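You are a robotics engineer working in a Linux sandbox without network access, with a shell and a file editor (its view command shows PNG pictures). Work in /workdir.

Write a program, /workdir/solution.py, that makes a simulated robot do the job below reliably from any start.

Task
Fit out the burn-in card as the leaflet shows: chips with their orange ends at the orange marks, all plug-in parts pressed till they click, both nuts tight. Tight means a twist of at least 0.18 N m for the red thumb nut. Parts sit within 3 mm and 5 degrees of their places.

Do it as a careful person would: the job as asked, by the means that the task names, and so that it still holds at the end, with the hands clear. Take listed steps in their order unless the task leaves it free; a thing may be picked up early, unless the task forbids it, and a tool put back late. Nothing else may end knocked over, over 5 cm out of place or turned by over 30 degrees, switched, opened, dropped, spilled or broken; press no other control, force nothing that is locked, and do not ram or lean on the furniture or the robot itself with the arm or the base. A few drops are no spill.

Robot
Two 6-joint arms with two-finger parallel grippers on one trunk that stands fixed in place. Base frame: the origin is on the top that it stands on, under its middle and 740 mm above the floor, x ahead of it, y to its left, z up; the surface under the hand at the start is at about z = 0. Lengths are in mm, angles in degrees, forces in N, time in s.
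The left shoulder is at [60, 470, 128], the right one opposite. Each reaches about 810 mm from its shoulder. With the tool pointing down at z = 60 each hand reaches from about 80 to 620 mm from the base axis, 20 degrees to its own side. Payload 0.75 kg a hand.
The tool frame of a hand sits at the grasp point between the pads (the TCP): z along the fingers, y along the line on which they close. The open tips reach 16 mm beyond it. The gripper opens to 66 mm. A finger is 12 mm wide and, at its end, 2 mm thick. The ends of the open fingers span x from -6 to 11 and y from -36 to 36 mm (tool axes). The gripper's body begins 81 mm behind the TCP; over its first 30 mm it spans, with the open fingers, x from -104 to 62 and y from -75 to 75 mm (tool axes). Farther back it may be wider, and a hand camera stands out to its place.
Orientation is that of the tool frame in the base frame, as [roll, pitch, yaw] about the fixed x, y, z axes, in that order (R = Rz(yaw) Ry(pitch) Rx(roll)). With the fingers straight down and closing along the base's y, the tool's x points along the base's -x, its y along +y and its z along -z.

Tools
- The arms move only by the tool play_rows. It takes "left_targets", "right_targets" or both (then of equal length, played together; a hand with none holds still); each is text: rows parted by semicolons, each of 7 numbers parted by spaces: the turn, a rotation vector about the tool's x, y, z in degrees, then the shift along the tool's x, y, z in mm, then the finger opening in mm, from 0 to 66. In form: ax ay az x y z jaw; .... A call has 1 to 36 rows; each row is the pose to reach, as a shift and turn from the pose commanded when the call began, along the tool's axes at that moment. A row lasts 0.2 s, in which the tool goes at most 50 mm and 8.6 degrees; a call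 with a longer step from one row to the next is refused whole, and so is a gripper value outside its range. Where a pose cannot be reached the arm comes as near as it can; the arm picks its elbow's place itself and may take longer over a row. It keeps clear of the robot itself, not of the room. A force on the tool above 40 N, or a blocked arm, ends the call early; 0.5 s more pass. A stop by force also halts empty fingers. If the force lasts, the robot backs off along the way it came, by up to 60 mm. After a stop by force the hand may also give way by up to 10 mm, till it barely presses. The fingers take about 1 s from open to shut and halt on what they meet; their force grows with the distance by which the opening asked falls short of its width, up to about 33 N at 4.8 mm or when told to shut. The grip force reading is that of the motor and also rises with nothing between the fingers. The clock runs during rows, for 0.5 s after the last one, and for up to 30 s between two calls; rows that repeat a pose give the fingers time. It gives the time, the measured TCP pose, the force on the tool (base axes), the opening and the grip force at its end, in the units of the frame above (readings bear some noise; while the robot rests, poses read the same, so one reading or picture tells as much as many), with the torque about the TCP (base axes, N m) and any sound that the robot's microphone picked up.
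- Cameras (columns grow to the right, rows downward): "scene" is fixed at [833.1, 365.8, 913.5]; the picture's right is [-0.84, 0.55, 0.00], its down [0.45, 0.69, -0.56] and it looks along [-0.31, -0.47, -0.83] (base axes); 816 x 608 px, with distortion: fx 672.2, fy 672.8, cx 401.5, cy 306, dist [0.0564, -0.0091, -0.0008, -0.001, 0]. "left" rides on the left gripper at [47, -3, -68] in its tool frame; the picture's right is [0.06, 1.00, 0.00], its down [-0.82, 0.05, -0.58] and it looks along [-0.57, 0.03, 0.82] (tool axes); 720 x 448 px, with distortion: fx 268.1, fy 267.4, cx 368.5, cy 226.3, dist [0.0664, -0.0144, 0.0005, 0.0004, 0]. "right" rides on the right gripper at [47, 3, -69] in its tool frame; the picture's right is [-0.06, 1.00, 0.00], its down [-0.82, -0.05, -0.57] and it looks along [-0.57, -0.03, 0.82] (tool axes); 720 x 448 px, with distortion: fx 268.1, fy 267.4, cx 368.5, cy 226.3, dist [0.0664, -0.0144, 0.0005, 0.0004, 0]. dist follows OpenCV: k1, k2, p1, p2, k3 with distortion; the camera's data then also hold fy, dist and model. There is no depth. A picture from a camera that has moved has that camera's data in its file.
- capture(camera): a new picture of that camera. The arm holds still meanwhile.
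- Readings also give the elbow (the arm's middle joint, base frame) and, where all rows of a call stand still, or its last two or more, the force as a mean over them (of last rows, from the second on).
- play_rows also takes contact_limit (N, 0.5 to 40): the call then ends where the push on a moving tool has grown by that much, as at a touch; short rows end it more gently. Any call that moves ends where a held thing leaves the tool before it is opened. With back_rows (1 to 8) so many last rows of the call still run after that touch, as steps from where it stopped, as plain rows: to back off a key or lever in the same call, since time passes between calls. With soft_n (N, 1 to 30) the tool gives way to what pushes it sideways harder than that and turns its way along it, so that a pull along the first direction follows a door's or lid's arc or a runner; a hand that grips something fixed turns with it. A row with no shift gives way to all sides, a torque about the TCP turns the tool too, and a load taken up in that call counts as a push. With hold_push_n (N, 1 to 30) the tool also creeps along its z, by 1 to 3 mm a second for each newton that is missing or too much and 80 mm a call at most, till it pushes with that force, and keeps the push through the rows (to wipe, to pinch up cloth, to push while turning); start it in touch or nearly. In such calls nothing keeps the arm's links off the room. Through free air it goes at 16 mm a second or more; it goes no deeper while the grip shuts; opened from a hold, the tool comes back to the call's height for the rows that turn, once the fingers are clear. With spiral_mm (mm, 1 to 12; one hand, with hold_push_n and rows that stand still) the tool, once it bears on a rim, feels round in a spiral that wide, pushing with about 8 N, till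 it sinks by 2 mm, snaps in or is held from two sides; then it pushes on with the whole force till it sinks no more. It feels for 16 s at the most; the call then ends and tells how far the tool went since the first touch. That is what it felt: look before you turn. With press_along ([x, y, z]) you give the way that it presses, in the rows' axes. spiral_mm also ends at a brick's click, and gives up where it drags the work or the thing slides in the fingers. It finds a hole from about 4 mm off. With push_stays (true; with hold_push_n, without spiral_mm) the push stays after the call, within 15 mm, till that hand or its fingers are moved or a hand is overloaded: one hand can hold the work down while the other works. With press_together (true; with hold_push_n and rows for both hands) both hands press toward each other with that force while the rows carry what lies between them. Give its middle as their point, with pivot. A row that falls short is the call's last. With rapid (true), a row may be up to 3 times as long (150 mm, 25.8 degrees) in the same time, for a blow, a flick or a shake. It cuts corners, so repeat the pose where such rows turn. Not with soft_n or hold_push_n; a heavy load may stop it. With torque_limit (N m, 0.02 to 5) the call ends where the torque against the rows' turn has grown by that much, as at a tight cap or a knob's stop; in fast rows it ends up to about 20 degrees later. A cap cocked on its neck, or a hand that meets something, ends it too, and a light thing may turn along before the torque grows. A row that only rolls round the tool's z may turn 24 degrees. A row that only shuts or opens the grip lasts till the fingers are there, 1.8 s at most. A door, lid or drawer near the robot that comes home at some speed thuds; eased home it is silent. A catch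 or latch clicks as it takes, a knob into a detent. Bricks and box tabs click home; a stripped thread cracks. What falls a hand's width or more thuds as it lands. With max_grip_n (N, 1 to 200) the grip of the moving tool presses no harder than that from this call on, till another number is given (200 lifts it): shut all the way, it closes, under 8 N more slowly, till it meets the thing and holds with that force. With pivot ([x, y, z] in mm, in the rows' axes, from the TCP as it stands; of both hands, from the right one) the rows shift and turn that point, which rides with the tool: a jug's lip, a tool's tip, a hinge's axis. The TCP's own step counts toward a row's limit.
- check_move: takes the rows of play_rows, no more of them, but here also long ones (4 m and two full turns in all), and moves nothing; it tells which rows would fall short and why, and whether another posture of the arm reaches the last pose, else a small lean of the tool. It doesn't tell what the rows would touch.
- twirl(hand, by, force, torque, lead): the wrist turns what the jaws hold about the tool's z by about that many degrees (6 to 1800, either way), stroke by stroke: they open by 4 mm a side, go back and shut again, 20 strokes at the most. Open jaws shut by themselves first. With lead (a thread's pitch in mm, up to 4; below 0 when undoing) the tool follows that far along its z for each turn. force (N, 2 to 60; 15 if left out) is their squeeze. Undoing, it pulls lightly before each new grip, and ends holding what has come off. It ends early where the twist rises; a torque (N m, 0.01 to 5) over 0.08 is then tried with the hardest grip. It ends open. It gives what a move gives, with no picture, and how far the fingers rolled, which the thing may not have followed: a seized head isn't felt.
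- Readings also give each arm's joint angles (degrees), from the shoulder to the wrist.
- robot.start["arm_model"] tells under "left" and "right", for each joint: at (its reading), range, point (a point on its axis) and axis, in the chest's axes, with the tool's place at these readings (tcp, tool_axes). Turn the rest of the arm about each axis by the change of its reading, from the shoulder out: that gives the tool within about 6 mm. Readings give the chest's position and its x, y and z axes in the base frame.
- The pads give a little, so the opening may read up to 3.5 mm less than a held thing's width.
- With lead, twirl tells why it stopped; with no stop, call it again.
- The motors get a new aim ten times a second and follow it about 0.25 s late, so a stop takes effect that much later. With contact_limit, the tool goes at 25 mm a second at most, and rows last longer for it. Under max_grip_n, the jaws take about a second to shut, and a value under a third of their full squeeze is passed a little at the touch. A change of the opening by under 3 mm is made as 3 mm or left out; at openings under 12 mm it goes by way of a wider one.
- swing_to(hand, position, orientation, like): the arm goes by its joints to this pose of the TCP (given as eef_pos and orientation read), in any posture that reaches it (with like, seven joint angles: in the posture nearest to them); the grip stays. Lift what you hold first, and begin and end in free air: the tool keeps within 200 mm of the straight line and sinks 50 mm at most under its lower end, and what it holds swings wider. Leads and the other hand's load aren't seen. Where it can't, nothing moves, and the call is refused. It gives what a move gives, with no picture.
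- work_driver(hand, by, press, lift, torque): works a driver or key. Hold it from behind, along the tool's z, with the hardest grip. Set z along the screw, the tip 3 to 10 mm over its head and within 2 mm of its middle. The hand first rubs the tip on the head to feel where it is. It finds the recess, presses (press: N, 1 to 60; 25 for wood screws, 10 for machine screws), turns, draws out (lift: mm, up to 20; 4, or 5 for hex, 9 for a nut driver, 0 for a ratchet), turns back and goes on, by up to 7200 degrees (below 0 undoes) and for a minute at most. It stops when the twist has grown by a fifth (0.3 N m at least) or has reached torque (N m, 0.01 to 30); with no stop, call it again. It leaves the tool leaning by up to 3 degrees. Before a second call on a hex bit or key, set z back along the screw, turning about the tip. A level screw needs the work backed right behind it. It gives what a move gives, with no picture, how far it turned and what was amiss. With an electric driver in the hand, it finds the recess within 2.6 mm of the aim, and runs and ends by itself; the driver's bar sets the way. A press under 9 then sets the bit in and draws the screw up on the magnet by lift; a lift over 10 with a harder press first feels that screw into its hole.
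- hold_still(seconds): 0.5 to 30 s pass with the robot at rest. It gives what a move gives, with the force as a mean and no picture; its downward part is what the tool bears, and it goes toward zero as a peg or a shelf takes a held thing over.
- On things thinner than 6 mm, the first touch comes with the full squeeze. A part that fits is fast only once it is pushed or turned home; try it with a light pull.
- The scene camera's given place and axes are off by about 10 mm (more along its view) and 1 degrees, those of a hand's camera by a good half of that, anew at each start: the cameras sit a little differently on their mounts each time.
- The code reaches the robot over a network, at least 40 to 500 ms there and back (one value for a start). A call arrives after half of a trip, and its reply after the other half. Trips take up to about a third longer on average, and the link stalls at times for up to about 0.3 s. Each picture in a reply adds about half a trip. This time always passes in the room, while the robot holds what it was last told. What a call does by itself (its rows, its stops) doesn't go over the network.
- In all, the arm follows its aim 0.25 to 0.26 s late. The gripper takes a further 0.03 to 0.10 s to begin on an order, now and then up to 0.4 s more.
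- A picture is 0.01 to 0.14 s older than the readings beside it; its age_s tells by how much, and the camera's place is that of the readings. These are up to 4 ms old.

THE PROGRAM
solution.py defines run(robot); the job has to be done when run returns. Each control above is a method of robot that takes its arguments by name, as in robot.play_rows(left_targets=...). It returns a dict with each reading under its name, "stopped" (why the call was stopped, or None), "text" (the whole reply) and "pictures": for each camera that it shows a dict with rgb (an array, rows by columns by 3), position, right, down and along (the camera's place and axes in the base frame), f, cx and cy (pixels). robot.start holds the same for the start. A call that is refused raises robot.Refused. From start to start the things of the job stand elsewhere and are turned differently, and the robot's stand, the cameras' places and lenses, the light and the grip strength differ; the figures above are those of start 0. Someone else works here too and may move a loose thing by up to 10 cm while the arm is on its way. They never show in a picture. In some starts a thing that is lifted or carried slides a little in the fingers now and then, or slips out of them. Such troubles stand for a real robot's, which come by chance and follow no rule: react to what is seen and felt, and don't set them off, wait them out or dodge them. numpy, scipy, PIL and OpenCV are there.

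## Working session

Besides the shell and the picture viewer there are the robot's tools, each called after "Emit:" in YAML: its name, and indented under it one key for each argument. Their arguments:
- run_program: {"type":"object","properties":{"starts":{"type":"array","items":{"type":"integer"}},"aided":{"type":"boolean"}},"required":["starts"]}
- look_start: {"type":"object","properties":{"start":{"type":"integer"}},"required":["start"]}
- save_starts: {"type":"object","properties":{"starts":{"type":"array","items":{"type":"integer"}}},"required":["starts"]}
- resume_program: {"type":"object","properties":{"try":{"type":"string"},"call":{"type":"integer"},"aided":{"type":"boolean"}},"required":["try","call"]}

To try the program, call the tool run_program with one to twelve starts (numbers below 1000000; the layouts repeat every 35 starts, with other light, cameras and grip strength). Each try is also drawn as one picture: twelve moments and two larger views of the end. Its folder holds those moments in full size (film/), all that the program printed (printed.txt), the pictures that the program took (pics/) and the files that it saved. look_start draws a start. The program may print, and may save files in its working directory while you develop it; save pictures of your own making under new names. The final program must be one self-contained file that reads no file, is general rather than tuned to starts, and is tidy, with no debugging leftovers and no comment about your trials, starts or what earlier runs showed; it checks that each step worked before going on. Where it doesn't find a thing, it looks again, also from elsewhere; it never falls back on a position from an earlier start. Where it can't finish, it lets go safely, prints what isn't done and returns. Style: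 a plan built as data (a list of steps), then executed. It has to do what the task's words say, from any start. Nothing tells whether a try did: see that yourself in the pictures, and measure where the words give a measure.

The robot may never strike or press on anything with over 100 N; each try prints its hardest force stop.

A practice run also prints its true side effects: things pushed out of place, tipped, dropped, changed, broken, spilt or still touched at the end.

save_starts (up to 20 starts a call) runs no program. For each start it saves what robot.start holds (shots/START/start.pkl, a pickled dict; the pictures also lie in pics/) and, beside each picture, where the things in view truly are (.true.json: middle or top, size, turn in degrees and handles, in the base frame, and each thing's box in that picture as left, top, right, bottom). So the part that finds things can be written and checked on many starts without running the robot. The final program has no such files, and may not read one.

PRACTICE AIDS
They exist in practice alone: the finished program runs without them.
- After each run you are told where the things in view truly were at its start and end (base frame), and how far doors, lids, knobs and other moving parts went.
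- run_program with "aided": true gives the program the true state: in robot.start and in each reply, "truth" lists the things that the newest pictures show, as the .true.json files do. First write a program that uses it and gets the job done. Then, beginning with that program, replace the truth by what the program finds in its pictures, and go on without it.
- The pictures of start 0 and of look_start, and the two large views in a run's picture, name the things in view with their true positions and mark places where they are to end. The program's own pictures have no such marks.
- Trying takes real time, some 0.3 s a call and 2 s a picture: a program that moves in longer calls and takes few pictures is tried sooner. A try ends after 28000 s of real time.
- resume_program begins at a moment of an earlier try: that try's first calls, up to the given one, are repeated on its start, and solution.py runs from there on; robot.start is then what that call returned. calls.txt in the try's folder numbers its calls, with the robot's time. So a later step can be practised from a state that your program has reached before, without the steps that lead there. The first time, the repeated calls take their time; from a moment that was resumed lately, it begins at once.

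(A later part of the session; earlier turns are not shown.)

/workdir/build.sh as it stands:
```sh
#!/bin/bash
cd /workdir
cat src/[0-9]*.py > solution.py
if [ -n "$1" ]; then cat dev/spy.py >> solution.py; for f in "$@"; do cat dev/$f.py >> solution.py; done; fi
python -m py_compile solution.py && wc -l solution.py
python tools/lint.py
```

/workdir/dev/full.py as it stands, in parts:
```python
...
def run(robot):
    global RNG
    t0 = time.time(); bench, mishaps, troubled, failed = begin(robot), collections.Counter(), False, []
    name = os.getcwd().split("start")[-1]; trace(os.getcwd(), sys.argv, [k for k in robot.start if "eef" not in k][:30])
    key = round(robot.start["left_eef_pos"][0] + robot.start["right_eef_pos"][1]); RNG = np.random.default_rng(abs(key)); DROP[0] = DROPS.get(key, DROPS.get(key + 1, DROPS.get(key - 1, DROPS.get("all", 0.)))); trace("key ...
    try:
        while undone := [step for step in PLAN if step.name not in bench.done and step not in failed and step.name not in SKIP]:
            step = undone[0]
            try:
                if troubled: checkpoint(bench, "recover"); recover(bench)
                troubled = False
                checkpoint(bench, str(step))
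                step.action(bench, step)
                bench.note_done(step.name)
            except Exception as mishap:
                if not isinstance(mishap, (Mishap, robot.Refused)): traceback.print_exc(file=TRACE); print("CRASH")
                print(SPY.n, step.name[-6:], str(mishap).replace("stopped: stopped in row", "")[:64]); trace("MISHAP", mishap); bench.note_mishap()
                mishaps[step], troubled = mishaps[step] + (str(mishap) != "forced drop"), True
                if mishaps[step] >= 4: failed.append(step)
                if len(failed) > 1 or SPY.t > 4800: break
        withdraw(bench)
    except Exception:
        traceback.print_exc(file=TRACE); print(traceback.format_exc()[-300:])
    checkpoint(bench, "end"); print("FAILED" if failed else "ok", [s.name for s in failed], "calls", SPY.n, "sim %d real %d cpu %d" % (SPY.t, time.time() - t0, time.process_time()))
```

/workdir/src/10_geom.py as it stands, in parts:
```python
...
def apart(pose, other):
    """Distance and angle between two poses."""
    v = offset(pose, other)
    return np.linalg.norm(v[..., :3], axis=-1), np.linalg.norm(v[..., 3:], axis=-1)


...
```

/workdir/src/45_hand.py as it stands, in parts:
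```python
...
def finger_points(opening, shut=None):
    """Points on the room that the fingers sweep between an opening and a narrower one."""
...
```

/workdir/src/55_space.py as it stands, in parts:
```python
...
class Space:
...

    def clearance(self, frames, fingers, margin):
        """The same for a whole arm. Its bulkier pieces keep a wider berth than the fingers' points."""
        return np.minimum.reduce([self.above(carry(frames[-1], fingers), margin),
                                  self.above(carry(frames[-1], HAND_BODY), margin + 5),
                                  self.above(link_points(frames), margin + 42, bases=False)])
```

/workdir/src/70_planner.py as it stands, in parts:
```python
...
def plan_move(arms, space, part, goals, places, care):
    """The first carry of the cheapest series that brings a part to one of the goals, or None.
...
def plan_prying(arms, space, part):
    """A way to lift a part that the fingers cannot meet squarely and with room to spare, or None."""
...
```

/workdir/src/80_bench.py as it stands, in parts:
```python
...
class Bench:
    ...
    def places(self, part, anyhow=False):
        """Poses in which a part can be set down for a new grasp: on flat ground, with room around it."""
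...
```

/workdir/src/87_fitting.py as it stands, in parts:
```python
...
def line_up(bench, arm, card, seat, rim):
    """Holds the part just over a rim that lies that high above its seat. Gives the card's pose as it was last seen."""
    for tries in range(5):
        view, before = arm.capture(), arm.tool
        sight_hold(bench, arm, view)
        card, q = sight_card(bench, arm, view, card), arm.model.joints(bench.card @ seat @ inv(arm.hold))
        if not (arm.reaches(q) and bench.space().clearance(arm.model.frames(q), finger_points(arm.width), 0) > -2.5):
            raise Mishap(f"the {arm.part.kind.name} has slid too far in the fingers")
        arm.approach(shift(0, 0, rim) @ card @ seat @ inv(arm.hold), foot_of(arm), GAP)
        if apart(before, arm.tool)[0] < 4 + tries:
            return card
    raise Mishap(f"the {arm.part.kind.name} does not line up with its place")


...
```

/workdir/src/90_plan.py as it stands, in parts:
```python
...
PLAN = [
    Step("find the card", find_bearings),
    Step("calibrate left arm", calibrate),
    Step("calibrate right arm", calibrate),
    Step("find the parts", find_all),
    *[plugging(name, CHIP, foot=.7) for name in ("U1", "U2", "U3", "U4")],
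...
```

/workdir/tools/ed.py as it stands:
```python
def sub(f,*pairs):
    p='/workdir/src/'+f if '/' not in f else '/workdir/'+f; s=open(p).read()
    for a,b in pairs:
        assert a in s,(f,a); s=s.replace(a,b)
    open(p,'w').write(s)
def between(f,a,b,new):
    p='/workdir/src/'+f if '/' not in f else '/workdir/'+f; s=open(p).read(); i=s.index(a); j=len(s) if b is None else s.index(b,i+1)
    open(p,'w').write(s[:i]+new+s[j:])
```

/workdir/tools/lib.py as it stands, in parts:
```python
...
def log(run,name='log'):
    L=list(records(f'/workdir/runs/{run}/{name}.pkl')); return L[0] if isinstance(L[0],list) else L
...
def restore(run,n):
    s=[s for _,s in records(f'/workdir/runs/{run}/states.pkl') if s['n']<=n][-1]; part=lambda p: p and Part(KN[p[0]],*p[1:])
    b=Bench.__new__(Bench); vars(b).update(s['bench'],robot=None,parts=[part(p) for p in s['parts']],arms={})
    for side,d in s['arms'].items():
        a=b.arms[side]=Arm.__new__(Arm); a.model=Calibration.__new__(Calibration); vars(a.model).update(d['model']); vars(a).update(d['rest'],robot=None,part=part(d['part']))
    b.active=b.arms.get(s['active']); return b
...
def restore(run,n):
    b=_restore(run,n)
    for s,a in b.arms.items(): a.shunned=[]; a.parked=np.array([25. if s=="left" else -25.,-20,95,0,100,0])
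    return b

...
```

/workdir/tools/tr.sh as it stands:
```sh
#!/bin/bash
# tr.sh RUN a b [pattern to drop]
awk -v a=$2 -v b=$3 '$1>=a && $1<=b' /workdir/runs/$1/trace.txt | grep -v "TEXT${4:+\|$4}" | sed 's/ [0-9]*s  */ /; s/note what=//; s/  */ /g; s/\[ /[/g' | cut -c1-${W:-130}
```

```bash
cd /workdir/tools; cat > e_.py <<'EOF'
from ed import *
sub('55_space.py',
('''    def clearance(self, frames, fingers, margin):
''','''    def clearance(self, frames, fingers, margin, berth=42):
'''),
('margin + 42, bases=False','margin + berth, bases=False'))
sub('87_fitting.py',('finger_points(arm.width), 0) > -2.5','finger_points(arm.width), 0, 34) > -2.5'))
EOF
python e_.py; sed -i 's/"calls", SPY.n, "sim %d real %d cpu %d" % (SPY.t, time.time() - t0, time.process_time()))/"calls", SPY.n, "sim %d real %d cpu %d MB %d" % (SPY.t, time.time() - t0, time.process_time(), __import__("resource").getrusage(0).ru_maxrss \/ 1000))/' ../dev/full.py; tail -1 ../dev/full.py
cat > a_.py <<'EOF'
from lib import *
import tracemalloc, resource
def T(name,f):
    tracemalloc.start(); t=time.process_time(); r=f(); print(name,'%.1fs'%(time.process_time()-t),'peak %.0f MB'%(tracemalloc.get_traced_memory()[1]/1e6), 'rss %.0f'%(resource.getrusage(0).ru_maxrss/1e3)); tracemalloc.stop(); return r
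for run,n,kn in (('032_start170',961,'red load module'),('032_start151',1333,'blue load module')):
    b=restore(run,n); part=[p for p in b.parts if p.kind.name==kn][0]
    part.pose=[d for d in log(run) if d['tag']=='move'][-1]['pose']
    arms=list(b.arms.values()); space=b.space(part); places=T('places',lambda:b.places(part,anyhow=True))
    m=T('move',lambda:plan_move(arms,space,part,places[apart(part.pose,places)[0]>120],[],.25)); print(m)
    m=T('pry',lambda:plan_prying(arms,space,part)); print(m and (m.arm.side,m.skew,m.cost))
    for other in [p for p in b.parts if not p.site and p is not part][:7:2]:
        space=b.space(other); places=b.places(other,anyhow=True); st=[s for s in PLAN if s.kind is other.kind][0]
        m=T(other.kind.name+' away',lambda:plan_move(arms,space,other,places[apart(part.pose,places)[0]>120],[],.25)); print(m and m.cost)
        m=T(other.kind.name+' seat',lambda:plan_move(arms,space,other,b.card@st.seat@other.kind.equals,places,1.)); print(m and m.cost)
EOF
python a_.py; cat /tmp/stress.txt
```

```text
    checkpoint(bench, "end"); print("FAILED" if failed else "ok", [s.name for s in failed], "calls", SPY.n, "sim %d real %d cpu %d MB %d" % (SPY.t, time.time() - t0, time.process_time(), __import__("resource").getrusage(0).ru_maxrss / 1000))
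places 0.1s peak 29 MB rss 133
move 1.8s peak 20 MB rss 133
None
pry 3.2s peak 95 MB rss 261
('right', array([ 0. ,  0. ,  0. ,  0. , -8.9, 17.9]), np.float64(1.9863274285824097))
shorting plug away 6.5s peak 62 MB rss 261
0.4217542
shorting plug seat 14.8s peak 117 MB rss 262
4.589355
relay away 7.3s peak 64 MB rss 262
0.23738208
relay seat 20.2s peak 120 MB rss 266
4.535092
white load module away 6.7s peak 65 MB rss 266
0.2821648
white load module seat 5.8s peak 72 MB rss 266
2.725615
fuse holder away 7.3s peak 62 MB rss 266
0.59712076
fuse holder seat 19.9s peak 117 MB rss 266
4.743938
places 0.1s peak 29 MB rss 266
move 2.5s peak 23 MB rss 266
None
pry 4.9s peak 187 MB rss 404
('right', array([ 0. ,  0. ,  0. ,  6.1, 12.2,  6.1]), np.float64(1.1492610537250767))
shorting plug away 2.7s peak 64 MB rss 404
1.1277912
shorting plug seat 14.0s peak 117 MB rss 404
6.7771616
shorting plug away 3.5s peak 64 MB rss 404
0.66620886
shorting plug seat 16.8s peak 117 MB rss 404
6.228028
fuse holder away 4.2s peak 64 MB rss 404
0.46879798
fuse holder seat 17.3s peak 117 MB rss 404
5.8707967
170 0.96 0 [2, 1] | 0.88 0 [2, 1] | 0.96 0 [1, 1] | 0.94 0 [0, 0]
151 0.96 0 [1, 2] | 0.90 0 [2, 3] | 0.96 0 [0, 7] | 0.94 0 [0, 7]
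141 0.87 0 [2, 1] | 0.79 0 [4, 4] | 0.87 0 [1, 0] | 0.81 0 [0, 0]
136 0.94 0 [0, 1] | 0.83 0 [5, 2] | 0.94 0 [2, 6] | 0.86 0 [3, 4]
135 0.95 0 [1, 2] | 0.89 0 [3, 7] | 0.95 0 [1, 1] | 0.93 0 [0, 0]
130 0.94 0 [1, 8] | 0.82 0 [2, 10] | 0.94 0 [0, 0] | 0.88 0 [0, 1]
123 0.96 0 [1, 10] | 0.86 0 [3, 2] | 0.96 0 [0, 8] | 0.87 0 [0, 7]
113 0.92 0 [3, 1] | 0.85 0 [4, 5] | 0.92 0 [1, 0] | 0.86 0 [0, 1]
96 0.97 0 [2, 3] | 0.90 0 [19, 7] | 0.98 0 [1, 2] | 0.91 0 [1, 1]
87 0.98 0 [1, 1] | 0.87 0 [3, 1] | 0.99 0 [0, 0] | 0.89 0 [1, 0]
76 0.99 9 [2, 1] | 0.91 1 [5, 1] | 0.99 1 [1, 0] | 0.93 1 [2, 0]
110 0.96 0 [1, 1] | 0.88 0 [3, 2] | 0.97 0 [1, 1] | 0.88 1 [2, 2]
54 1.00 0 [1, 2] | 0.94 0 [1, 3] | 1.00 0 [1, 3] | 0.98 0 [0, 4]
42 0.98 0 [1, 6] | 0.94 0 [2, 6] | 0.97 0 [1, 3] | 0.95 0 [0, 1]
58 0.94 0 [4, 16] | 0.88 0 [7, 22] | 0.94 0 [5, 17] | 0.94 0 [5, 18]
31 0.92 0 [22, 3] | 0.85 0 [30, 8] | 0.92 0 [23, 4] | 0.87 0 [23, 4]
48 0.93 0 [7, 13] | 0.79 0 [9, 24] | 0.93 0 [8, 21] | 0.86 0 [8, 17]
25 0.95 0 [1, 4] | 0.90 0 [2, 9] | 0.95 0 [1, 10] | 0.92 0 [1, 11]
21 0.95 0 [9, 14] | 0.86 0 [12, 21] | 0.95 0 [10, 23] | 0.87 0 [10, 16]
6 0.98 0 [41, 8] | 0.85 0 [51, 14] | 0.99 0 [44, 10] | 0.88 0 [44, 11]
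3 0.93 0 [18, 9] | 0.82 0 [24, 11] | 0.92 0 [19, 9] | 0.84 0 [20, 10]
0 0.96 0 [13, 3] | 0.85 0 [17, 5] | 0.96 0 [14, 4] | 0.86 0 [15, 4]
```

```bash
cd /workdir; ./build.sh full
```

```text
2891 solution.py
undefined {} attrs {'ravel': 727}
unused []
```

Emit:
run_program:
  starts: [136,170,151,205,186,175,178,180,182,187,194,197]
  aided: true

```text
start 136: the program ran to its end; ended at 3676 s after 1931 calls; force stops 3, the hardest at 48 N; side effects: none; picture: runs/033_start136/film.png
truly, at the start (base frame, mm): burn-in card middle [475.0, -170.0, 46.0], turned 90.0 degrees; heat sink middle [466.0, -541.0, 22.0], turned 115.0 degrees; heat sink middle [566.0, -516.0, 22.0], turned 56.0 degrees; heat sink middle [453.0, -409.0, 22.0], turned 3.0 degrees; heat sink middle [508.0, -379.0, 22.0], turned 91.0 degrees; clamp bar middle [380.0, 140.0, 21.0], turned 90.0 degrees; chip carrier middle [597.0, -572.0, 16.0], turned 91.0 degrees; chip carrier middle [628.0, -521.0, 16.0], turned 18.0 degrees; chip carrier middle [594.0, -444.0, 16.0], turned 91.0 degrees; chip carrier middle [593.0, -380.0, 16.0], turned 91.0 degrees; yellow load module middle [299.0, -420.0, 9.0], turned -80.0 degrees; red load module middle [319.0, -491.0, 9.0], turned 97.0 degrees; white load module middle [378.0, -406.0, 17.0], turned 168.0 degrees; blue load module middle [417.0, -469.0, 17.0], turned -172.0 degrees; orange fuse holder middle [521.0, 72.0, 15.0], turned 107.0 degrees; orange fuse holder middle [440.0, 208.0, 15.0], turned -45.0 degrees
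truly, at the end (base frame, mm): burn-in card middle [475.0, -171.0, 46.0], turned 90.0 degrees; heat sink middle [420.0, -145.0, 48.0], turned -90.0 degrees; heat sink middle [420.0, -96.0, 48.0], turned 90.0 degrees; heat sink middle [419.0, -246.0, 48.0], turned 90.0 degrees; heat sink middle [420.0, -196.0, 48.0], turned -90.0 degrees; clamp bar middle [420.0, -171.0, 67.0], turned 89.0 degrees; chip carrier middle [420.0, -96.0, 32.0], turned 90.0 degrees; yellow load module middle [483.0, -246.0, 39.0], turned 91.0 degrees; red load module middle [483.0, -196.0, 39.0], turned 90.0 degrees; white load module middle [483.0, -146.0, 39.0], turned -91.0 degrees; blue load module middle [483.0, -96.0, 39.0], turned -90.0 degrees; orange fuse holder middle [539.0, -271.0, 38.0], turned 90.0 degrees; orange fuse holder middle [539.0, -229.0, 38.0], turned 90.0 degrees; black shorting plug middle [539.0, -179.0, 38.0], turned -90.0 degrees; black shorting plug middle [539.0, -137.0, 38.0], turned 90.0 degrees; grey relay middle [539.0, -77.0, 42.0], turned -89.0 degrees
290  of U1 the heat sink is not where it was
ok [] calls 1931 sim 3675 real 5637 cpu 372 MB 257

start 170: the program ran to its end; ended at 3535 s after 1918 calls; force stops 0; side effects: none; picture: runs/033_start170/film.png
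truly, at the start (base frame, mm): burn-in card middle [475.0, -170.0, 46.0], turned 90.0 degrees; heat sink middle [478.0, -554.0, 22.0], turned 150.0 degrees; heat sink middle [456.0, -465.0, 22.0], turned -101.0 degrees; heat sink middle [552.0, -388.0, 22.0], turned 101.0 degrees; heat sink middle [486.0, -362.0, 22.0], turned -115.0 degrees; clamp bar middle [380.0, 150.0, 21.0], turned 90.0 degrees; chip carrier middle [586.0, -619.0, 8.0], turned -62.0 degrees; chip carrier middle [594.0, -513.0, 16.0], turned 180.0 degrees; chip carrier middle [597.0, -447.0, 16.0], turned 159.0 degrees; chip carrier middle [614.0, -365.0, 16.0], turned 56.0 degrees; yellow load module middle [396.0, -435.0, 17.0], turned 51.0 degrees; red load module middle [189.0, -400.0, 9.0], turned -165.0 degrees; white load module middle [328.0, -393.0, 9.0], turned -13.0 degrees; blue load module middle [392.0, -493.0, 17.0], turned -86.0 degrees; orange fuse holder middle [525.0, 117.0, 15.0], turned 93.0 degrees; orange fuse holder middle [484.0, 88.0, 15.0], turned -76.0 degrees
truly, at the end (base frame, mm): burn-in card middle [474.0, -170.0, 46.0], turned 90.0 degrees; heat sink middle [419.0, -95.0, 48.0], turned -91.0 degrees; heat sink middle [419.0, -145.0, 48.0], turned -90.0 degrees; heat sink middle [419.0, -196.0, 48.0], turned 90.0 degrees; heat sink middle [420.0, -245.0, 48.0], turned -90.0 degrees; clamp bar middle [419.0, -170.0, 67.0], turned 90.0 degrees; yellow load module middle [482.0, -245.0, 39.0], turned 90.0 degrees; red load module middle [483.0, -195.0, 39.0], turned -90.0 degrees; white load module middle [483.0, -145.0, 39.0], turned -91.0 degrees; blue load module middle [483.0, -95.0, 39.0], turned -90.0 degrees; orange fuse holder middle [538.0, -228.0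, 38.0], turned -90.0 degrees; orange fuse holder middle [538.0, -270.0, 38.0], turned -90.0 degrees; black shorting plug middle [539.0, -178.0, 38.0], turned 90.0 degrees; black shorting plug middle [539.0, -136.0, 38.0], turned 91.0 degrees; grey relay middle [539.0, -76.0, 42.0], turned -90.0 degrees; red thumb nut middle [419.0, -288.0, 80.0], turned 135.0 degrees
538  studs the left arm was  6 (left hand): the held thing left the tool; t
1139 R2 no hand can get at the red load module
1723 J1 the shorting plug does not click into J1
ok [] calls 1918 sim 3535 real 5498 cpu 445 MB 290

start 151: the program ran to its end; ended at 3418 s after 2013 calls; force stops 0; side effects: none; picture: runs/033_start151/film.png
truly, at the start (base frame, mm): burn-in card middle [475.0, -120.0, 46.0], turned 90.0 degrees; heat sink middle [464.0, -559.0, 25.0], turned -147.0 degrees; heat sink middle [505.0, -487.0, 22.0], turned -55.0 degrees; heat sink middle [431.0, -450.0, 22.0], turned 42.0 degrees; heat sink middle [495.0, -326.0, 22.0], turned 90.0 degrees; clamp bar middle [401.0, 211.0, 21.0], turned 89.0 degrees; chip carrier middle [580.0, -521.0, 16.0], turned 90.0 degrees; chip carrier middle [580.0, -457.0, 16.0], turned 90.0 degrees; chip carrier middle [544.0, -397.0, 16.0], turned -128.0 degrees; chip carrier middle [580.0, -329.0, 16.0], turned 90.0 degrees; yellow load module middle [364.0, -485.0, 17.0], turned 150.0 degrees; red load module middle [410.0, -515.0, 22.0], turned 90.0 degrees; white load module middle [267.0, -418.0, 9.0], turned 114.0 degrees; blue load module middle [209.0, -363.0, 9.0], turned 166.0 degrees; orange fuse holder middle [578.0, 242.0, 15.0], turned -69.0 degrees; orange fuse holder middle [474.0, 109.0, 15.0], turned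 37.0 degrees
truly, at the end (base frame, mm): burn-in card middle [477.0, -117.0, 46.0], turned 91.0 degrees; heat sink middle [421.0, -43.0, 48.0], turned -89.0 degrees; heat sink middle [422.0, -93.0, 48.0], turned -89.0 degrees; heat sink middle [423.0, -143.0, 48.0], turned 91.0 degrees; heat sink middle [423.0, -193.0, 48.0], turned 91.0 degrees; clamp bar middle [421.0, -118.0, 67.0], turned -89.0 degrees; chip carrier middle [422.0, -93.0, 32.0], turned 91.0 degrees; chip carrier middle [422.0, -143.0, 32.0], turned 91.0 degrees; yellow load module middle [486.0, -192.0, 39.0], turned 90.0 degrees; red load module middle [485.0, -142.0, 39.0], turned -89.0 degrees; white load module middle [485.0, -92.0, 39.0], turned -90.0 degrees; blue load module middle [484.0, -42.0, 39.0], turned -89.0 degrees; orange fuse holder middle [542.0, -174.0, 38.0], turned -89.0 degrees; orange fuse holder middle [542.0, -216.0, 38.0], turned 91.0 degrees; black shorting plug middle [541.0, -124.0, 38.0], turned -90.0 degrees; black shorting plug middle [541.0, -82.0, 38.0], turned -89.0 degrees
167 U1 the right arm was  3 (right hand): the held thing left the tool;
381  of U2 the right arm was  7 (right hand): the held thing left the tool;
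1304 R4 no hand can get at the blue load module
ok [] calls 2013 sim 3418 real 5342 cpu 439 MB 386

start 205: the program ran to its end; ended at 3118 s after 1890 calls; force stops 0; side effects: none; picture: runs/033_start205/film.png
truly, at the start (base frame, mm): burn-in card middle [475.0, -170.0, 46.0], turned 90.0 degrees; heat sink middle [478.0, -554.0, 22.0], turned 150.0 degrees; heat sink middle [456.0, -465.0, 22.0], turned -101.0 degrees; heat sink middle [552.0, -388.0, 22.0], turned 101.0 degrees; heat sink middle [486.0, -362.0, 22.0], turned -115.0 degrees; clamp bar middle [380.0, 150.0, 21.0], turned 90.0 degrees; chip carrier middle [586.0, -619.0, 8.0], turned -62.0 degrees; chip carrier middle [594.0, -513.0, 16.0], turned 180.0 degrees; chip carrier middle [597.0, -447.0, 16.0], turned 159.0 degrees; chip carrier middle [614.0, -365.0, 16.0], turned 56.0 degrees; yellow load module middle [396.0, -435.0, 17.0], turned 51.0 degrees; red load module middle [189.0, -400.0, 9.0], turned -165.0 degrees; white load module middle [328.0, -393.0, 9.0], turned -13.0 degrees; blue load module middle [392.0, -493.0, 17.0], turned -86.0 degrees; orange fuse holder middle [525.0, 117.0, 15.0], turned 93.0 degrees; orange fuse holder middle [484.0, 88.0, 15.0], turned -76.0 degrees
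truly, at the end (base frame, mm): burn-in card middle [475.0, -170.0, 46.0], turned 90.0 degrees; heat sink middle [419.0, -95.0, 48.0], turned -91.0 degrees; heat sink middle [419.0, -146.0, 48.0], turned -90.0 degrees; heat sink middle [419.0, -195.0, 48.0], turned 90.0 degrees; heat sink middle [419.0, -246.0, 48.0], turned -90.0 degrees; clamp bar middle [419.0, -170.0, 67.0], turned 90.0 degrees; yellow load module middle [483.0, -245.0, 39.0], turned 90.0 degrees; red load module middle [483.0, -195.0, 39.0], turned 90.0 degrees; white load module middle [483.0, -145.0, 39.0], turned -91.0 degrees; blue load module middle [483.0, -95.0, 39.0], turned -90.0 degrees; orange fuse holder middle [539.0, -228.0, 38.0], turned 89.0 degrees; orange fuse holder middle [539.0, -270.0, 38.0], turned -90.0 degrees; black shorting plug middle [539.0, -178.0, 38.0], turned 91.0 degrees; black shorting plug middle [539.0, -136.0, 38.0], turned 90.0 degrees; grey relay middle [539.0, -76.0, 42.0], turned -90.0 degrees; red thumb nut middle [420.0, -288.0, 80.0], turned 171.0 degrees
78 U1 a part is not where it was
295  of U2 the right arm was  6 (right hand): the held thing left the tool;
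586 S1 the fingers did not close on the thumb nut as they should
1091 R2 no hand can get at the red load module
ok [] calls 1890 sim 3118 real 4926 cpu 377 MB 318

start 186: the program ran to its end; ended at 3024 s after 1787 calls; force stops 0; side effects: none; picture: runs/033_start186/film.png
truly, at the start (base frame, mm): burn-in card middle [475.0, -120.0, 46.0], turned 90.0 degrees; heat sink middle [464.0, -559.0, 25.0], turned -148.0 degrees; heat sink middle [505.0, -487.0, 22.0], turned -55.0 degrees; heat sink middle [431.0, -450.0, 22.0], turned 42.0 degrees; heat sink middle [495.0, -326.0, 22.0], turned 90.0 degrees; clamp bar middle [401.0, 211.0, 21.0], turned 89.0 degrees; chip carrier middle [580.0, -521.0, 16.0], turned 90.0 degrees; chip carrier middle [580.0, -457.0, 16.0], turned 90.0 degrees; chip carrier middle [544.0, -397.0, 16.0], turned -128.0 degrees; chip carrier middle [580.0, -329.0, 16.0], turned 90.0 degrees; yellow load module middle [364.0, -485.0, 17.0], turned 150.0 degrees; red load module middle [410.0, -515.0, 22.0], turned 90.0 degrees; white load module middle [267.0, -418.0, 9.0], turned 114.0 degrees; blue load module middle [209.0, -363.0, 9.0], turned 166.0 degrees; orange fuse holder middle [578.0, 242.0, 15.0], turned -69.0 degrees; orange fuse holder middle [474.0, 109.0, 15.0], turned 37.0 degrees
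truly, at the end (base frame, mm): burn-in card middle [475.0, -120.0, 46.0], turned 90.0 degrees; heat sink middle [419.0, -45.0, 48.0], turned -89.0 degrees; heat sink middle [420.0, -95.0, 48.0], turned -90.0 degrees; heat sink middle [419.0, -145.0, 48.0], turned 90.0 degrees; heat sink middle [419.0, -196.0, 48.0], turned 90.0 degrees; clamp bar middle [419.0, -120.0, 67.0], turned -90.0 degrees; yellow load module middle [483.0, -195.0, 39.0], turned 90.0 degrees; red load module middle [483.0, -145.0, 39.0], turned -90.0 degrees; white load module middle [483.0, -95.0, 39.0], turned -90.0 degrees; blue load module middle [483.0, -45.0, 39.0], turned 90.0 degrees; orange fuse holder middle [539.0, -178.0, 38.0], turned -90.0 degrees; orange fuse holder middle [539.0, -220.0, 38.0], turned 90.0 degrees; black shorting plug middle [539.0, -128.0, 38.0], turned 90.0 degrees; black shorting plug middle [295.0, 278.0, 7.0], turned 0.0 degrees; grey relay middle [539.0, -26.0, 42.0], turned -89.0 degrees; red thumb nut middle [420.0, -238.0, 80.0], turned 76.0 degrees
1108 R4 no hand can get at the blue load module
1702 J2 no hand can get at the shorting plug
1727 J2 no hand can get at the shorting plug
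1755 J2 no hand can get at the shorting plug
1784 J2 no hand can get at the shorting plug
1785 eck J2 nothing is fitted at J2
1786 eck J2 nothing is fitted at J2
1786 eck J2 nothing is fitted at J2
1786 eck J2 nothing is fitted at J2
FAILED ['J2', 'check J2'] calls 1787 sim 3023 real 4970 cpu 502 MB 373

start 175: the program ran to its end; ended at 3082 s after 1771 calls; force stops 1, the hardest at 40 N; side effects: none; picture: runs/033_start175/film.png
truly, at the start (base frame, mm): burn-in card middle [475.0, -170.0, 46.0], turned 90.0 degrees; heat sink middle [517.0, -514.0, 22.0], turned -102.0 degrees; heat sink middle [612.0, -567.0, 22.0], turned -171.0 degrees; heat sink middle [643.0, -434.0, 25.0], turned 76.0 degrees; heat sink middle [496.0, -366.0, 22.0], turned -97.0 degrees; clamp bar middle [380.0, 140.0, 21.0], turned 90.0 degrees; chip carrier middle [430.0, -514.0, 16.0], turned 126.0 degrees; chip carrier middle [608.0, -504.0, 16.0], turned 175.0 degrees; chip carrier middle [558.0, -456.0, 16.0], turned -65.0 degrees; chip carrier middle [590.0, -375.0, 16.0], turned -26.0 degrees; yellow load module middle [410.0, -445.0, 22.0], turned 90.0 degrees; red load module middle [376.0, -506.0, 17.0], turned -20.0 degrees; white load module middle [288.0, -483.0, 9.0], turned -158.0 degrees; blue load module middle [290.0, -403.0, 9.0], turned 105.0 degrees; orange fuse holder middle [451.0, 219.0, 15.0], turned 166.0 degrees; orange fuse holder middle [435.0, 119.0, 15.0], turned -63.0 degrees
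truly, at the end (base frame, mm): burn-in card middle [474.0, -171.0, 46.0], turned 90.0 degrees; heat sink middle [419.0, -146.0, 48.0], turned -90.0 degrees; heat sink middle [419.0, -95.0, 48.0], turned -91.0 degrees; heat sink middle [418.0, -196.0, 48.0], turned 90.0 degrees; heat sink middle [419.0, -245.0, 48.0], turned -90.0 degrees; clamp bar middle [419.0, -170.0, 67.0], turned 90.0 degrees; chip carrier middle [419.0, -95.0, 32.0], turned 90.0 degrees; yellow load module middle [482.0, -246.0, 39.0], turned 89.0 degrees; red load module middle [482.0, -195.0, 39.0], turned 90.0 degrees; white load module middle [482.0, -146.0, 39.0], turned -90.0 degrees; blue load module middle [482.0, -96.0, 39.0], turned -90.0 degrees; orange fuse holder middle [538.0, -229.0, 38.0], turned 89.0 degrees; orange fuse holder middle [538.0, -271.0, 38.0], turned 89.0 degrees; black shorting plug middle [538.0, -179.0, 38.0], turned 90.0 degrees; black shorting plug middle [538.0, -137.0, 38.0], turned 90.0 degrees; grey relay middle [539.0, -77.0, 42.0], turned -91.0 degrees
479  studs the left arm was  7 (left hand): the held thing left the tool; t
504  studs the clamp bar is not where it was
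589 S1 the thumb nut is not where it was
ok [] calls 1771 sim 3081 real 4622 cpu 294 MB 266

start 178: the program ran to its end; ended at 3761 s after 2023 calls; force stops 0; side effects: none; picture: runs/033_start178/film.png
truly, at the start (base frame, mm): burn-in card middle [475.0, -170.0, 46.0], turned 90.0 degrees; heat sink middle [469.0, -577.0, 22.0], turned 111.0 degrees; heat sink middle [613.0, -548.0, 22.0], turned 29.0 degrees; heat sink middle [449.0, -447.0, 22.0], turned -101.0 degrees; heat sink middle [472.0, -373.0, 22.0], turned 144.0 degrees; clamp bar middle [380.0, 140.0, 21.0], turned 90.0 degrees; chip carrier middle [528.0, -575.0, 16.0], turned -20.0 degrees; chip carrier middle [556.0, -492.0, 16.0], turned 34.0 degrees; chip carrier middle [617.0, -439.0, 16.0], turned 113.0 degrees; chip carrier middle [494.0, -503.0, 16.0], turned -131.0 degrees; yellow load module middle [367.0, -494.0, 17.0], turned -13.0 degrees; red load module middle [368.0, -442.0, 17.0], turned -144.0 degrees; white load module middle [252.0, -462.0, 9.0], turned 58.0 degrees; blue load module middle [410.0, -505.0, 22.0], turned 90.0 degrees; orange fuse holder middle [537.0, 228.0, 15.0], turned 140.0 degrees; orange fuse holder middle [497.0, 103.0, 15.0], turned -65.0 degrees
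truly, at the end (base frame, mm): burn-in card middle [476.0, -167.0, 46.0], turned 89.0 degrees; heat sink middle [422.0, -141.0, 48.0], turned -91.0 degrees; heat sink middle [422.0, -91.0, 48.0], turned 88.0 degrees; heat sink middle [420.0, -191.0, 48.0], turned 89.0 degrees; heat sink middle [419.0, -241.0, 48.0], turned -91.0 degrees; clamp bar middle [421.0, -166.0, 67.0], turned 89.0 degrees; chip carrier middle [422.0, -91.0, 32.0], turned 89.0 degrees; yellow load module middle [482.0, -242.0, 39.0], turned 89.0 degrees; red load module middle [483.0, -192.0, 39.0], turned 89.0 degrees; white load module middle [485.0, -142.0, 39.0], turned -91.0 degrees; blue load module middle [486.0, -92.0, 39.0], turned 89.0 degrees; orange fuse holder middle [539.0, -226.0, 38.0], turned -91.0 degrees; orange fuse holder middle [538.0, -268.0, 38.0], turned -91.0 degrees; black shorting plug middle [540.0, -177.0, 38.0], turned -91.0 degrees; black shorting plug middle [541.0, -134.0, 38.0], turned 90.0 degrees; grey relay middle [542.0, -74.0, 42.0], turned -91.0 degrees
291  of U2 the heat sink is not where it was
ok [] calls 2023 sim 3760 real 5722 cpu 385 MB 265

start 180: the program ran to its end; ended at 3132 s after 1861 calls; force stops 0; side effects: none; picture: runs/033_start180/film.png
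truly, at the start (base frame, mm): burn-in card middle [475.0, -170.0, 46.0], turned 90.0 degrees; heat sink middle [654.0, -617.0, 19.0], turned -38.0 degrees; heat sink middle [429.0, -535.0, 22.0], turned 80.0 degrees; heat sink middle [495.0, -442.0, 22.0], turned 90.0 degrees; heat sink middle [495.0, -376.0, 22.0], turned 90.0 degrees; clamp bar middle [374.0, 153.0, 21.0], turned 91.0 degrees; chip carrier middle [496.0, -580.0, 16.0], turned 11.0 degrees; chip carrier middle [610.0, -504.0, 16.0], turned -156.0 degrees; chip carrier middle [580.0, -443.0, 16.0], turned 90.0 degrees; chip carrier middle [580.0, -379.0, 16.0], turned 90.0 degrees; yellow load module middle [367.0, -542.0, 17.0], turned 71.0 degrees; red load module middle [365.0, -455.0, 17.0], turned -104.0 degrees; white load module middle [419.0, -454.0, 17.0], turned 16.0 degrees; blue load module middle [299.0, -416.0, 9.0], turned -88.0 degrees; orange fuse holder middle [535.0, -19.0, 7.0], turned -12.0 degrees; orange fuse holder middle [541.0, 219.0, 15.0], turned 78.0 degrees
truly, at the end (base frame, mm): burn-in card middle [474.0, -170.0, 46.0], turned 90.0 degrees; heat sink middle [419.0, -95.0, 48.0], turned 90.0 degrees; heat sink middle [420.0, -145.0, 48.0], turned -90.0 degrees; heat sink middle [419.0, -195.0, 48.0], turned -90.0 degrees; heat sink middle [419.0, -245.0, 48.0], turned 90.0 degrees; clamp bar middle [419.0, -171.0, 67.0], turned 90.0 degrees; yellow load module middle [482.0, -245.0, 39.0], turned 91.0 degrees; red load module middle [482.0, -195.0, 39.0], turned 91.0 degrees; white load module middle [482.0, -145.0, 39.0], turned -90.0 degrees; blue load module middle [482.0, -95.0, 39.0], turned -90.0 degrees; orange fuse holder middle [538.0, -270.0,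 38.0], turned -89.0 degrees; orange fuse holder middle [538.0, -228.0, 38.0], turned 91.0 degrees; black shorting plug middle [538.0, -178.0, 38.0], turned 90.0 degrees; black shorting plug middle [538.0, -136.0, 38.0], turned 91.0 degrees; grey relay middle [538.0, -77.0, 42.0], turned -90.0 degrees; red thumb nut middle [420.0, -289.0, 80.0], turned -41.0 degrees
ok [] calls 1861 sim 3132 real 4925 cpu 333 MB 257

start 182: the program ran to its end; ended at 3464 s after 2101 calls; force stops 3, the hardest at 55 N; side effects: none; picture: runs/033_start182/film.png
truly, at the start (base frame, mm): burn-in card middle [475.0, -120.0, 46.0], turned 90.0 degrees; heat sink middle [469.0, -543.0, 22.0], turned 86.0 degrees; heat sink middle [464.0, -464.0, 22.0], turned 89.0 degrees; heat sink middle [478.0, -412.0, 22.0], turned 86.0 degrees; heat sink middle [483.0, -346.0, 22.0], turned 86.0 degrees; clamp bar middle [380.0, 190.0, 21.0], turned 90.0 degrees; chip carrier middle [554.0, -546.0, 16.0], turned 86.0 degrees; chip carrier middle [545.0, -480.0, 16.0], turned 20.0 degrees; chip carrier middle [414.0, -546.0, 16.0], turned 148.0 degrees; chip carrier middle [601.0, -347.0, 16.0], turned -126.0 degrees; yellow load module middle [396.0, -482.0, 17.0], turned 175.0 degrees; red load module middle [353.0, -391.0, 17.0], turned 169.0 degrees; white load module middle [302.0, -510.0, 9.0], turned 34.0 degrees; blue load module middle [347.0, -432.0, 17.0], turned -108.0 degrees; orange fuse holder middle [432.0, 306.0, 15.0], turned 151.0 degrees; orange fuse holder middle [444.0, 250.0, 15.0], turned 25.0 degrees
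truly, at the end (base frame, mm): burn-in card middle [470.0, -121.0, 46.0], turned 88.0 degrees; heat sink middle [417.0, -44.0, 48.0], turned -91.0 degrees; heat sink middle [415.0, -95.0, 48.0], turned 89.0 degrees; heat sink middle [415.0, -144.0, 48.0], turned 88.0 degrees; heat sink middle [414.0, -194.0, 48.0], turned 88.0 degrees; clamp bar middle [415.0, -120.0, 67.0], turned -92.0 degrees; yellow load module middle [476.0, -196.0, 39.0], turned 88.0 degrees; red load module middle [477.0, -146.0, 39.0], turned 89.0 degrees; white load module middle [479.0, -96.0, 39.0], turned -92.0 degrees; blue load module middle [480.0, -46.0, 39.0], turned 88.0 degrees; orange fuse holder middle [532.0, -181.0, 38.0], turned -92.0 degrees; orange fuse holder middle [531.0, -222.0, 38.0], turned 88.0 degrees; black shorting plug middle [534.0, -131.0, 38.0], turned -92.0 degrees; black shorting plug middle [535.0, -89.0, 38.0], turned -92.0 degrees; grey relay middle [536.0, -28.0, 42.0], turned -92.0 degrees; red thumb nut middle [412.0, -237.0, 80.0], turned 135.0 degrees
228 U2 the chip does not click into U2
1162  at S1 the fingers did not close on the nut as they should
ok [] calls 2101 sim 3463 real 5385 cpu 356 MB 256

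start 187: the program ran to its end; ended at 3059 s after 1735 calls; force stops 0; side effects: none; picture: runs/033_start187/film.png
truly, at the start (base frame, mm): burn-in card middle [425.0, -20.0, 46.0], turned 90.0 degrees; heat sink middle [447.0, -425.0, 22.0], turned 90.0 degrees; heat sink middle [411.0, -362.0, 22.0], turned -90.0 degrees; heat sink middle [447.0, -293.0, 22.0], turned 90.0 degrees; heat sink middle [456.0, -235.0, 22.0], turned -95.0 degrees; clamp bar middle [358.0, 302.0, 21.0], turned 94.0 degrees; chip carrier middle [532.0, -422.0, 16.0], turned 90.0 degrees; chip carrier middle [505.0, -360.0, 16.0], turned 88.0 degrees; chip carrier middle [547.0, -296.0, 16.0], turned 128.0 degrees; chip carrier middle [550.0, -238.0, 16.0], turned 27.0 degrees; yellow load module middle [183.0, -312.0, 9.0], turned 169.0 degrees; red load module middle [242.0, -311.0, 9.0], turned -37.0 degrees; white load module middle [358.0, -389.0, 17.0], turned -20.0 degrees; blue load module middle [197.0, -365.0, 9.0], turned -108.0 degrees; orange fuse holder middle [603.0, 255.0, 15.0], turned 98.0 degrees; orange fuse holder middle [500.0, 351.0, 15.0], turned 16.0 degrees
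truly, at the end (base frame, mm): burn-in card middle [425.0, -20.0, 46.0], turned 90.0 degrees; heat sink middle [370.0, 54.0, 48.0], turned 90.0 degrees; heat sink middle [370.0, 5.0, 48.0], turned -90.0 degrees; heat sink middle [370.0, -45.0, 48.0], turned 90.0 degrees; heat sink middle [369.0, -96.0, 48.0], turned -90.0 degrees; clamp bar middle [370.0, -21.0, 67.0], turned -90.0 degrees; chip carrier middle [370.0, -45.0, 32.0], turned 90.0 degrees; chip carrier middle [370.0, -95.0, 32.0], turned 90.0 degrees; yellow load module middle [433.0, -95.0, 39.0], turned 90.0 degrees; red load module middle [433.0, -45.0, 39.0], turned 90.0 degrees; white load module middle [433.0, 4.0, 39.0], turned -91.0 degrees; blue load module middle [433.0, 55.0, 39.0], turned -90.0 degrees; orange fuse holder middle [489.0, -121.0, 38.0], turned 90.0 degrees; orange fuse holder middle [489.0, -78.0, 38.0], turned -90.0 degrees; black shorting plug middle [489.0, -29.0, 38.0], turned 89.0 degrees; black shorting plug middle [489.0, 14.0, 38.0], turned 91.0 degrees
1409 F2 the fuse holder is not where it was
ok [] calls 1735 sim 3058 real 4915 cpu 336 MB 260

start 194: the program ran to its end; ended at 3645 s after 1864 calls; force stops 0; side effects: none; picture: runs/033_start194/film.png
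truly, at the start (base frame, mm): burn-in card middle [425.0, -20.0, 46.0], turned 90.0 degrees; heat sink middle [338.0, -475.0, 21.0], turned 162.0 degrees; heat sink middle [600.0, -452.0, 21.0], turned 65.0 degrees; heat sink middle [410.0, -360.0, 22.0], turned -87.0 degrees; heat sink middle [472.0, -201.0, 24.0], turned 152.0 degrees; clamp bar middle [330.0, 290.0, 21.0], turned 90.0 degrees; chip carrier middle [498.0, -359.0, 16.0], turned 92.0 degrees; chip carrier middle [557.0, -354.0, 16.0], turned -55.0 degrees; chip carrier middle [439.0, -437.0, 16.0], turned -173.0 degrees; chip carrier middle [560.0, -254.0, 16.0], turned 42.0 degrees; yellow load module middle [264.0, -335.0, 9.0], turned -138.0 degrees; red load module middle [359.0, -378.0, 17.0], turned -38.0 degrees; white load module middle [351.0, -305.0, 17.0], turned -102.0 degrees; blue load module middle [198.0, -294.0, 9.0], turned 89.0 degrees; orange fuse holder middle [603.0, 469.0, 7.0], turned -159.0 degrees; orange fuse holder middle [381.0, 219.0, 15.0], turned -9.0 degrees
truly, at the end (base frame, mm): burn-in card middle [424.0, -20.0, 46.0], turned 90.0 degrees; heat sink middle [369.0, 5.0, 48.0], turned -90.0 degrees; heat sink middle [369.0, 56.0, 48.0], turned 90.0 degrees; heat sink middle [369.0, -45.0, 48.0], turned -90.0 degrees; heat sink middle [369.0, -95.0, 48.0], turned -90.0 degrees; clamp bar middle [369.0, -20.0, 67.0], turned -90.0 degrees; yellow load module middle [432.0, -94.0, 39.0], turned -90.0 degrees; red load module middle [432.0, -44.0, 39.0], turned 90.0 degrees; white load module middle [433.0, 5.0, 39.0], turned 89.0 degrees; blue load module middle [433.0, 55.0, 39.0], turned -91.0 degrees; orange fuse holder middle [488.0, -78.0, 38.0], turned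 -90.0 degrees; orange fuse holder middle [488.0, -120.0, 38.0], turned -91.0 degrees; black shorting plug middle [489.0, -27.0, 38.0], turned 91.0 degrees; black shorting plug middle [488.0, 14.0, 38.0], turned 91.0 degrees; grey relay middle [488.0, 75.0, 42.0], turned -90.0 degrees; red thumb nut middle [369.0, -137.0, 80.0], turned -109.0 degrees
ok [] calls 1864 sim 3645 real 5488 cpu 326 MB 265

start 197: the program ran to its end; ended at 2903 s after 1789 calls; force stops 0; side effects: none; picture: runs/033_start197/film.png
truly, at the start (base frame, mm): burn-in card middle [425.0, -70.0, 46.0], turned 90.0 degrees; heat sink middle [426.0, -507.0, 25.0], turned -170.0 degrees; heat sink middle [586.0, -276.0, 25.0], turned -102.0 degrees; heat sink middle [431.0, -309.0, 22.0], turned -38.0 degrees; heat sink middle [445.0, -414.0, 22.0], turned -55.0 degrees; clamp bar middle [330.0, 240.0, 21.0], turned 90.0 degrees; chip carrier middle [554.0, -483.0, 16.0], turned 46.0 degrees; chip carrier middle [503.0, -264.0, 16.0], turned -65.0 degrees; chip carrier middle [518.0, -327.0, 16.0], turned 159.0 degrees; chip carrier middle [366.0, -475.0, 16.0], turned 160.0 degrees; yellow load module middle [347.0, -387.0, 17.0], turned 29.0 degrees; red load module middle [235.0, -443.0, 9.0], turned 140.0 degrees; white load module middle [226.0, -367.0, 9.0], turned -141.0 degrees; blue load module middle [317.0, -344.0, 17.0], turned -102.0 degrees; orange fuse holder middle [510.0, 128.0, 15.0], turned 29.0 degrees; orange fuse holder middle [463.0, 156.0, 15.0], turned 39.0 degrees
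truly, at the end (base frame, mm): burn-in card middle [426.0, -71.0, 46.0], turned 90.0 degrees; heat sink middle [372.0, 5.0, 48.0], turned -91.0 degrees; heat sink middle [371.0, -95.0, 48.0], turned -90.0 degrees; heat sink middle [370.0, -145.0, 48.0], turned 90.0 degrees; heat sink middle [371.0, -46.0, 48.0], turned 89.0 degrees; clamp bar middle [370.0, -70.0, 67.0], turned -90.0 degrees; chip carrier middle [371.0, 5.0, 32.0], turned 89.0 degrees; yellow load module middle [434.0, -146.0, 39.0], turned 89.0 degrees; red load module middle [434.0, -96.0, 39.0], turned 89.0 degrees; white load module middle [434.0, -46.0, 39.0], turned -91.0 degrees; blue load module middle [435.0, 4.0, 39.0], turned 90.0 degrees; orange fuse holder middle [490.0, -171.0, 38.0], turned -90.0 degrees; orange fuse holder middle [490.0, -129.0, 38.0], turned -90.0 degrees; black shorting plug middle [490.0, -79.0, 38.0], turned 90.0 degrees; black shorting plug middle [490.0, -37.0, 38.0], turned 90.0 degrees; grey relay middle [490.0, 23.0, 42.0], turned 89.0 degrees
287  of U2 the heat sink is not where it was
ok [] calls 1789 sim 2903 real 4740 cpu 412 MB 269
```

```bash
cd /workdir/tools; W=170 ./tr.sh 033_start186 1560 1790 "card \[\|stance\|label\|hold \[" | head -90
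```

```text
1568 down error=[1. -0.5 -1.5 -0.4 -0.6 -0.3] left=-1.4
1573 refit shorti n1 m0.82 tilt1 [464.4 249.4 13.1] moved 1
1573 move shorting plug [464.4 249.4 14.3] z [-0. -1. -0.] left w24 [0. 0. 6.] 45>45 c4.6 [464. 250. 21.]
1584 pick error=[1. -0.4 -0.2 -0.7 -0.2 -0.2] depth=9.9
1595 down error=[0.4 1. -0.7 0.8 -0.3 -0.5] left=-0.5
1600 refit shorti n1 m0.73 tilt0 [464.2 250.2 19.9] moved 1
1600 move shorting plug [464.2 250.2 21. ] z [-0. -0. 1.] left w24 [-0. 0. -3.] 0>0 c1.9 [354. -40. 13.]
1613 pick error=[1.9 -1.5 -0.3 -0.6 -0.6 0.1] depth=15.9
1627 down error=[0.7 -0.6 -1.2 -0.3 0.2 -0.1] left=-1.2
1632 refit shorti n1 m0.69 tilt1 [355. -41.3 11.6] moved 2
1632 move shorting plug [355. -41.3 13. ] z [-0. 0. 1.] right w13 [0. 0. 0.] 15>15 c0.6 final
1645 pick error=[1.7 1. 0.3 0.4 -0.8 -0.1] depth=14.2
1658 line hop=(0, 0) error=[0.8 -0.1 0.3 0.5 0.1 -0.3]
1661 touch below=2.2 error=[0.7 -0.1 -2.2 0.3 0.4 -0.4]
1663 touch below=7.2 corner=7.1 error=[0.5 -0.1 -7.2 0.3 0.7 -0.5] clicked=True
1663 pressed left=0.1 clicked=True
1666 == check J1
1668 == shorting plug at J2
1675 refit shorti n2 m0.87 tilt1 [633.2 301.9 15.2] moved 1
1677 move shorting plug [633.1 301.8 14.3] z [-0.4 0.9 -0. ] NONE
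1679 refit shorti n1 m0.82 tilt2 [633.4 300.9 14. ] moved 1
1689 pick error=[0.5 -0.1 0.4 0.2 -0.3 0.1] depth=10.7
1699 down error=[0.2 -0.3 0.1 0.3 -0.7 -0.5] left=0.1
1702 MISHAP no hand can get at the shorting plug
1702 == recover
1703 == shorting plug at J2
1705 refit shorti n1 m0.79 tilt0 [462.8 180.9 13.2] moved 2
1705 move shorting plug [462.8 180.9 14.3] z [-0.9 0.5 0. ] NONE
1707 refit shorti n1 m0.78 tilt0 [462.7 180.9 13.1] moved 1
1714 pick error=[-0.4 1.4 -0.6 0.4 -0.2 -0.3] depth=9.4
1724 down error=[-0.5 0.4 -1.4 0.2 0.1 -0.2] left=-1.4
1727 MISHAP no hand can get at the shorting plug
1727 == recover
1728 == shorting plug at J2
1730 refit shorti n1 m0.74 tilt3 [304.1 273.4 5.4] moved 1
1730 move shorting plug [304.1 273.4 6.3] z [0.5 -0.9 0. ] NONE
1732 refit shorti n1 m0.78 tilt3 [304.4 273.5 5.1] moved 1
1742 pick error=[1.5 -1.2 0.3 -0.3 -0.7 -0. ] depth=9.4
1752 down error=[-0.7 -0.1 -1.5 0.3 -0.2 -0.1] left=-1.5
1755 MISHAP no hand can get at the shorting plug
1755 == recover
1756 == shorting plug at J2
1758 refit shorti n1 m0.83 tilt2 [462.9 250.4 13.5] moved 1
1758 move shorting plug [462.9 250.4 14.3] z [1. 0. 0.] NONE
1760 refit shorti n1 m0.80 tilt2 [462.8 250.1 13.5] moved 1
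1770 pick error=[0.5 0.1 0.8 -0.3 -0.3 0.1] depth=9.5
1781 down error=[-0.6 0.4 -2.1 0.3 0.3 0.1] left=-2.1
1784 MISHAP no hand can get at the shorting plug
1784 == recover
1785 == check J2
1785 MISHAP nothing is fitted at J2
1785 == recover
1786 == check J2
1786 MISHAP nothing is fitted at J2
1786 == recover
1786 == check J2
1786 MISHAP nothing is fitted at J2
1786 == recover
1786 == check J2
1786 MISHAP nothing is fitted at J2
1787 == end
```

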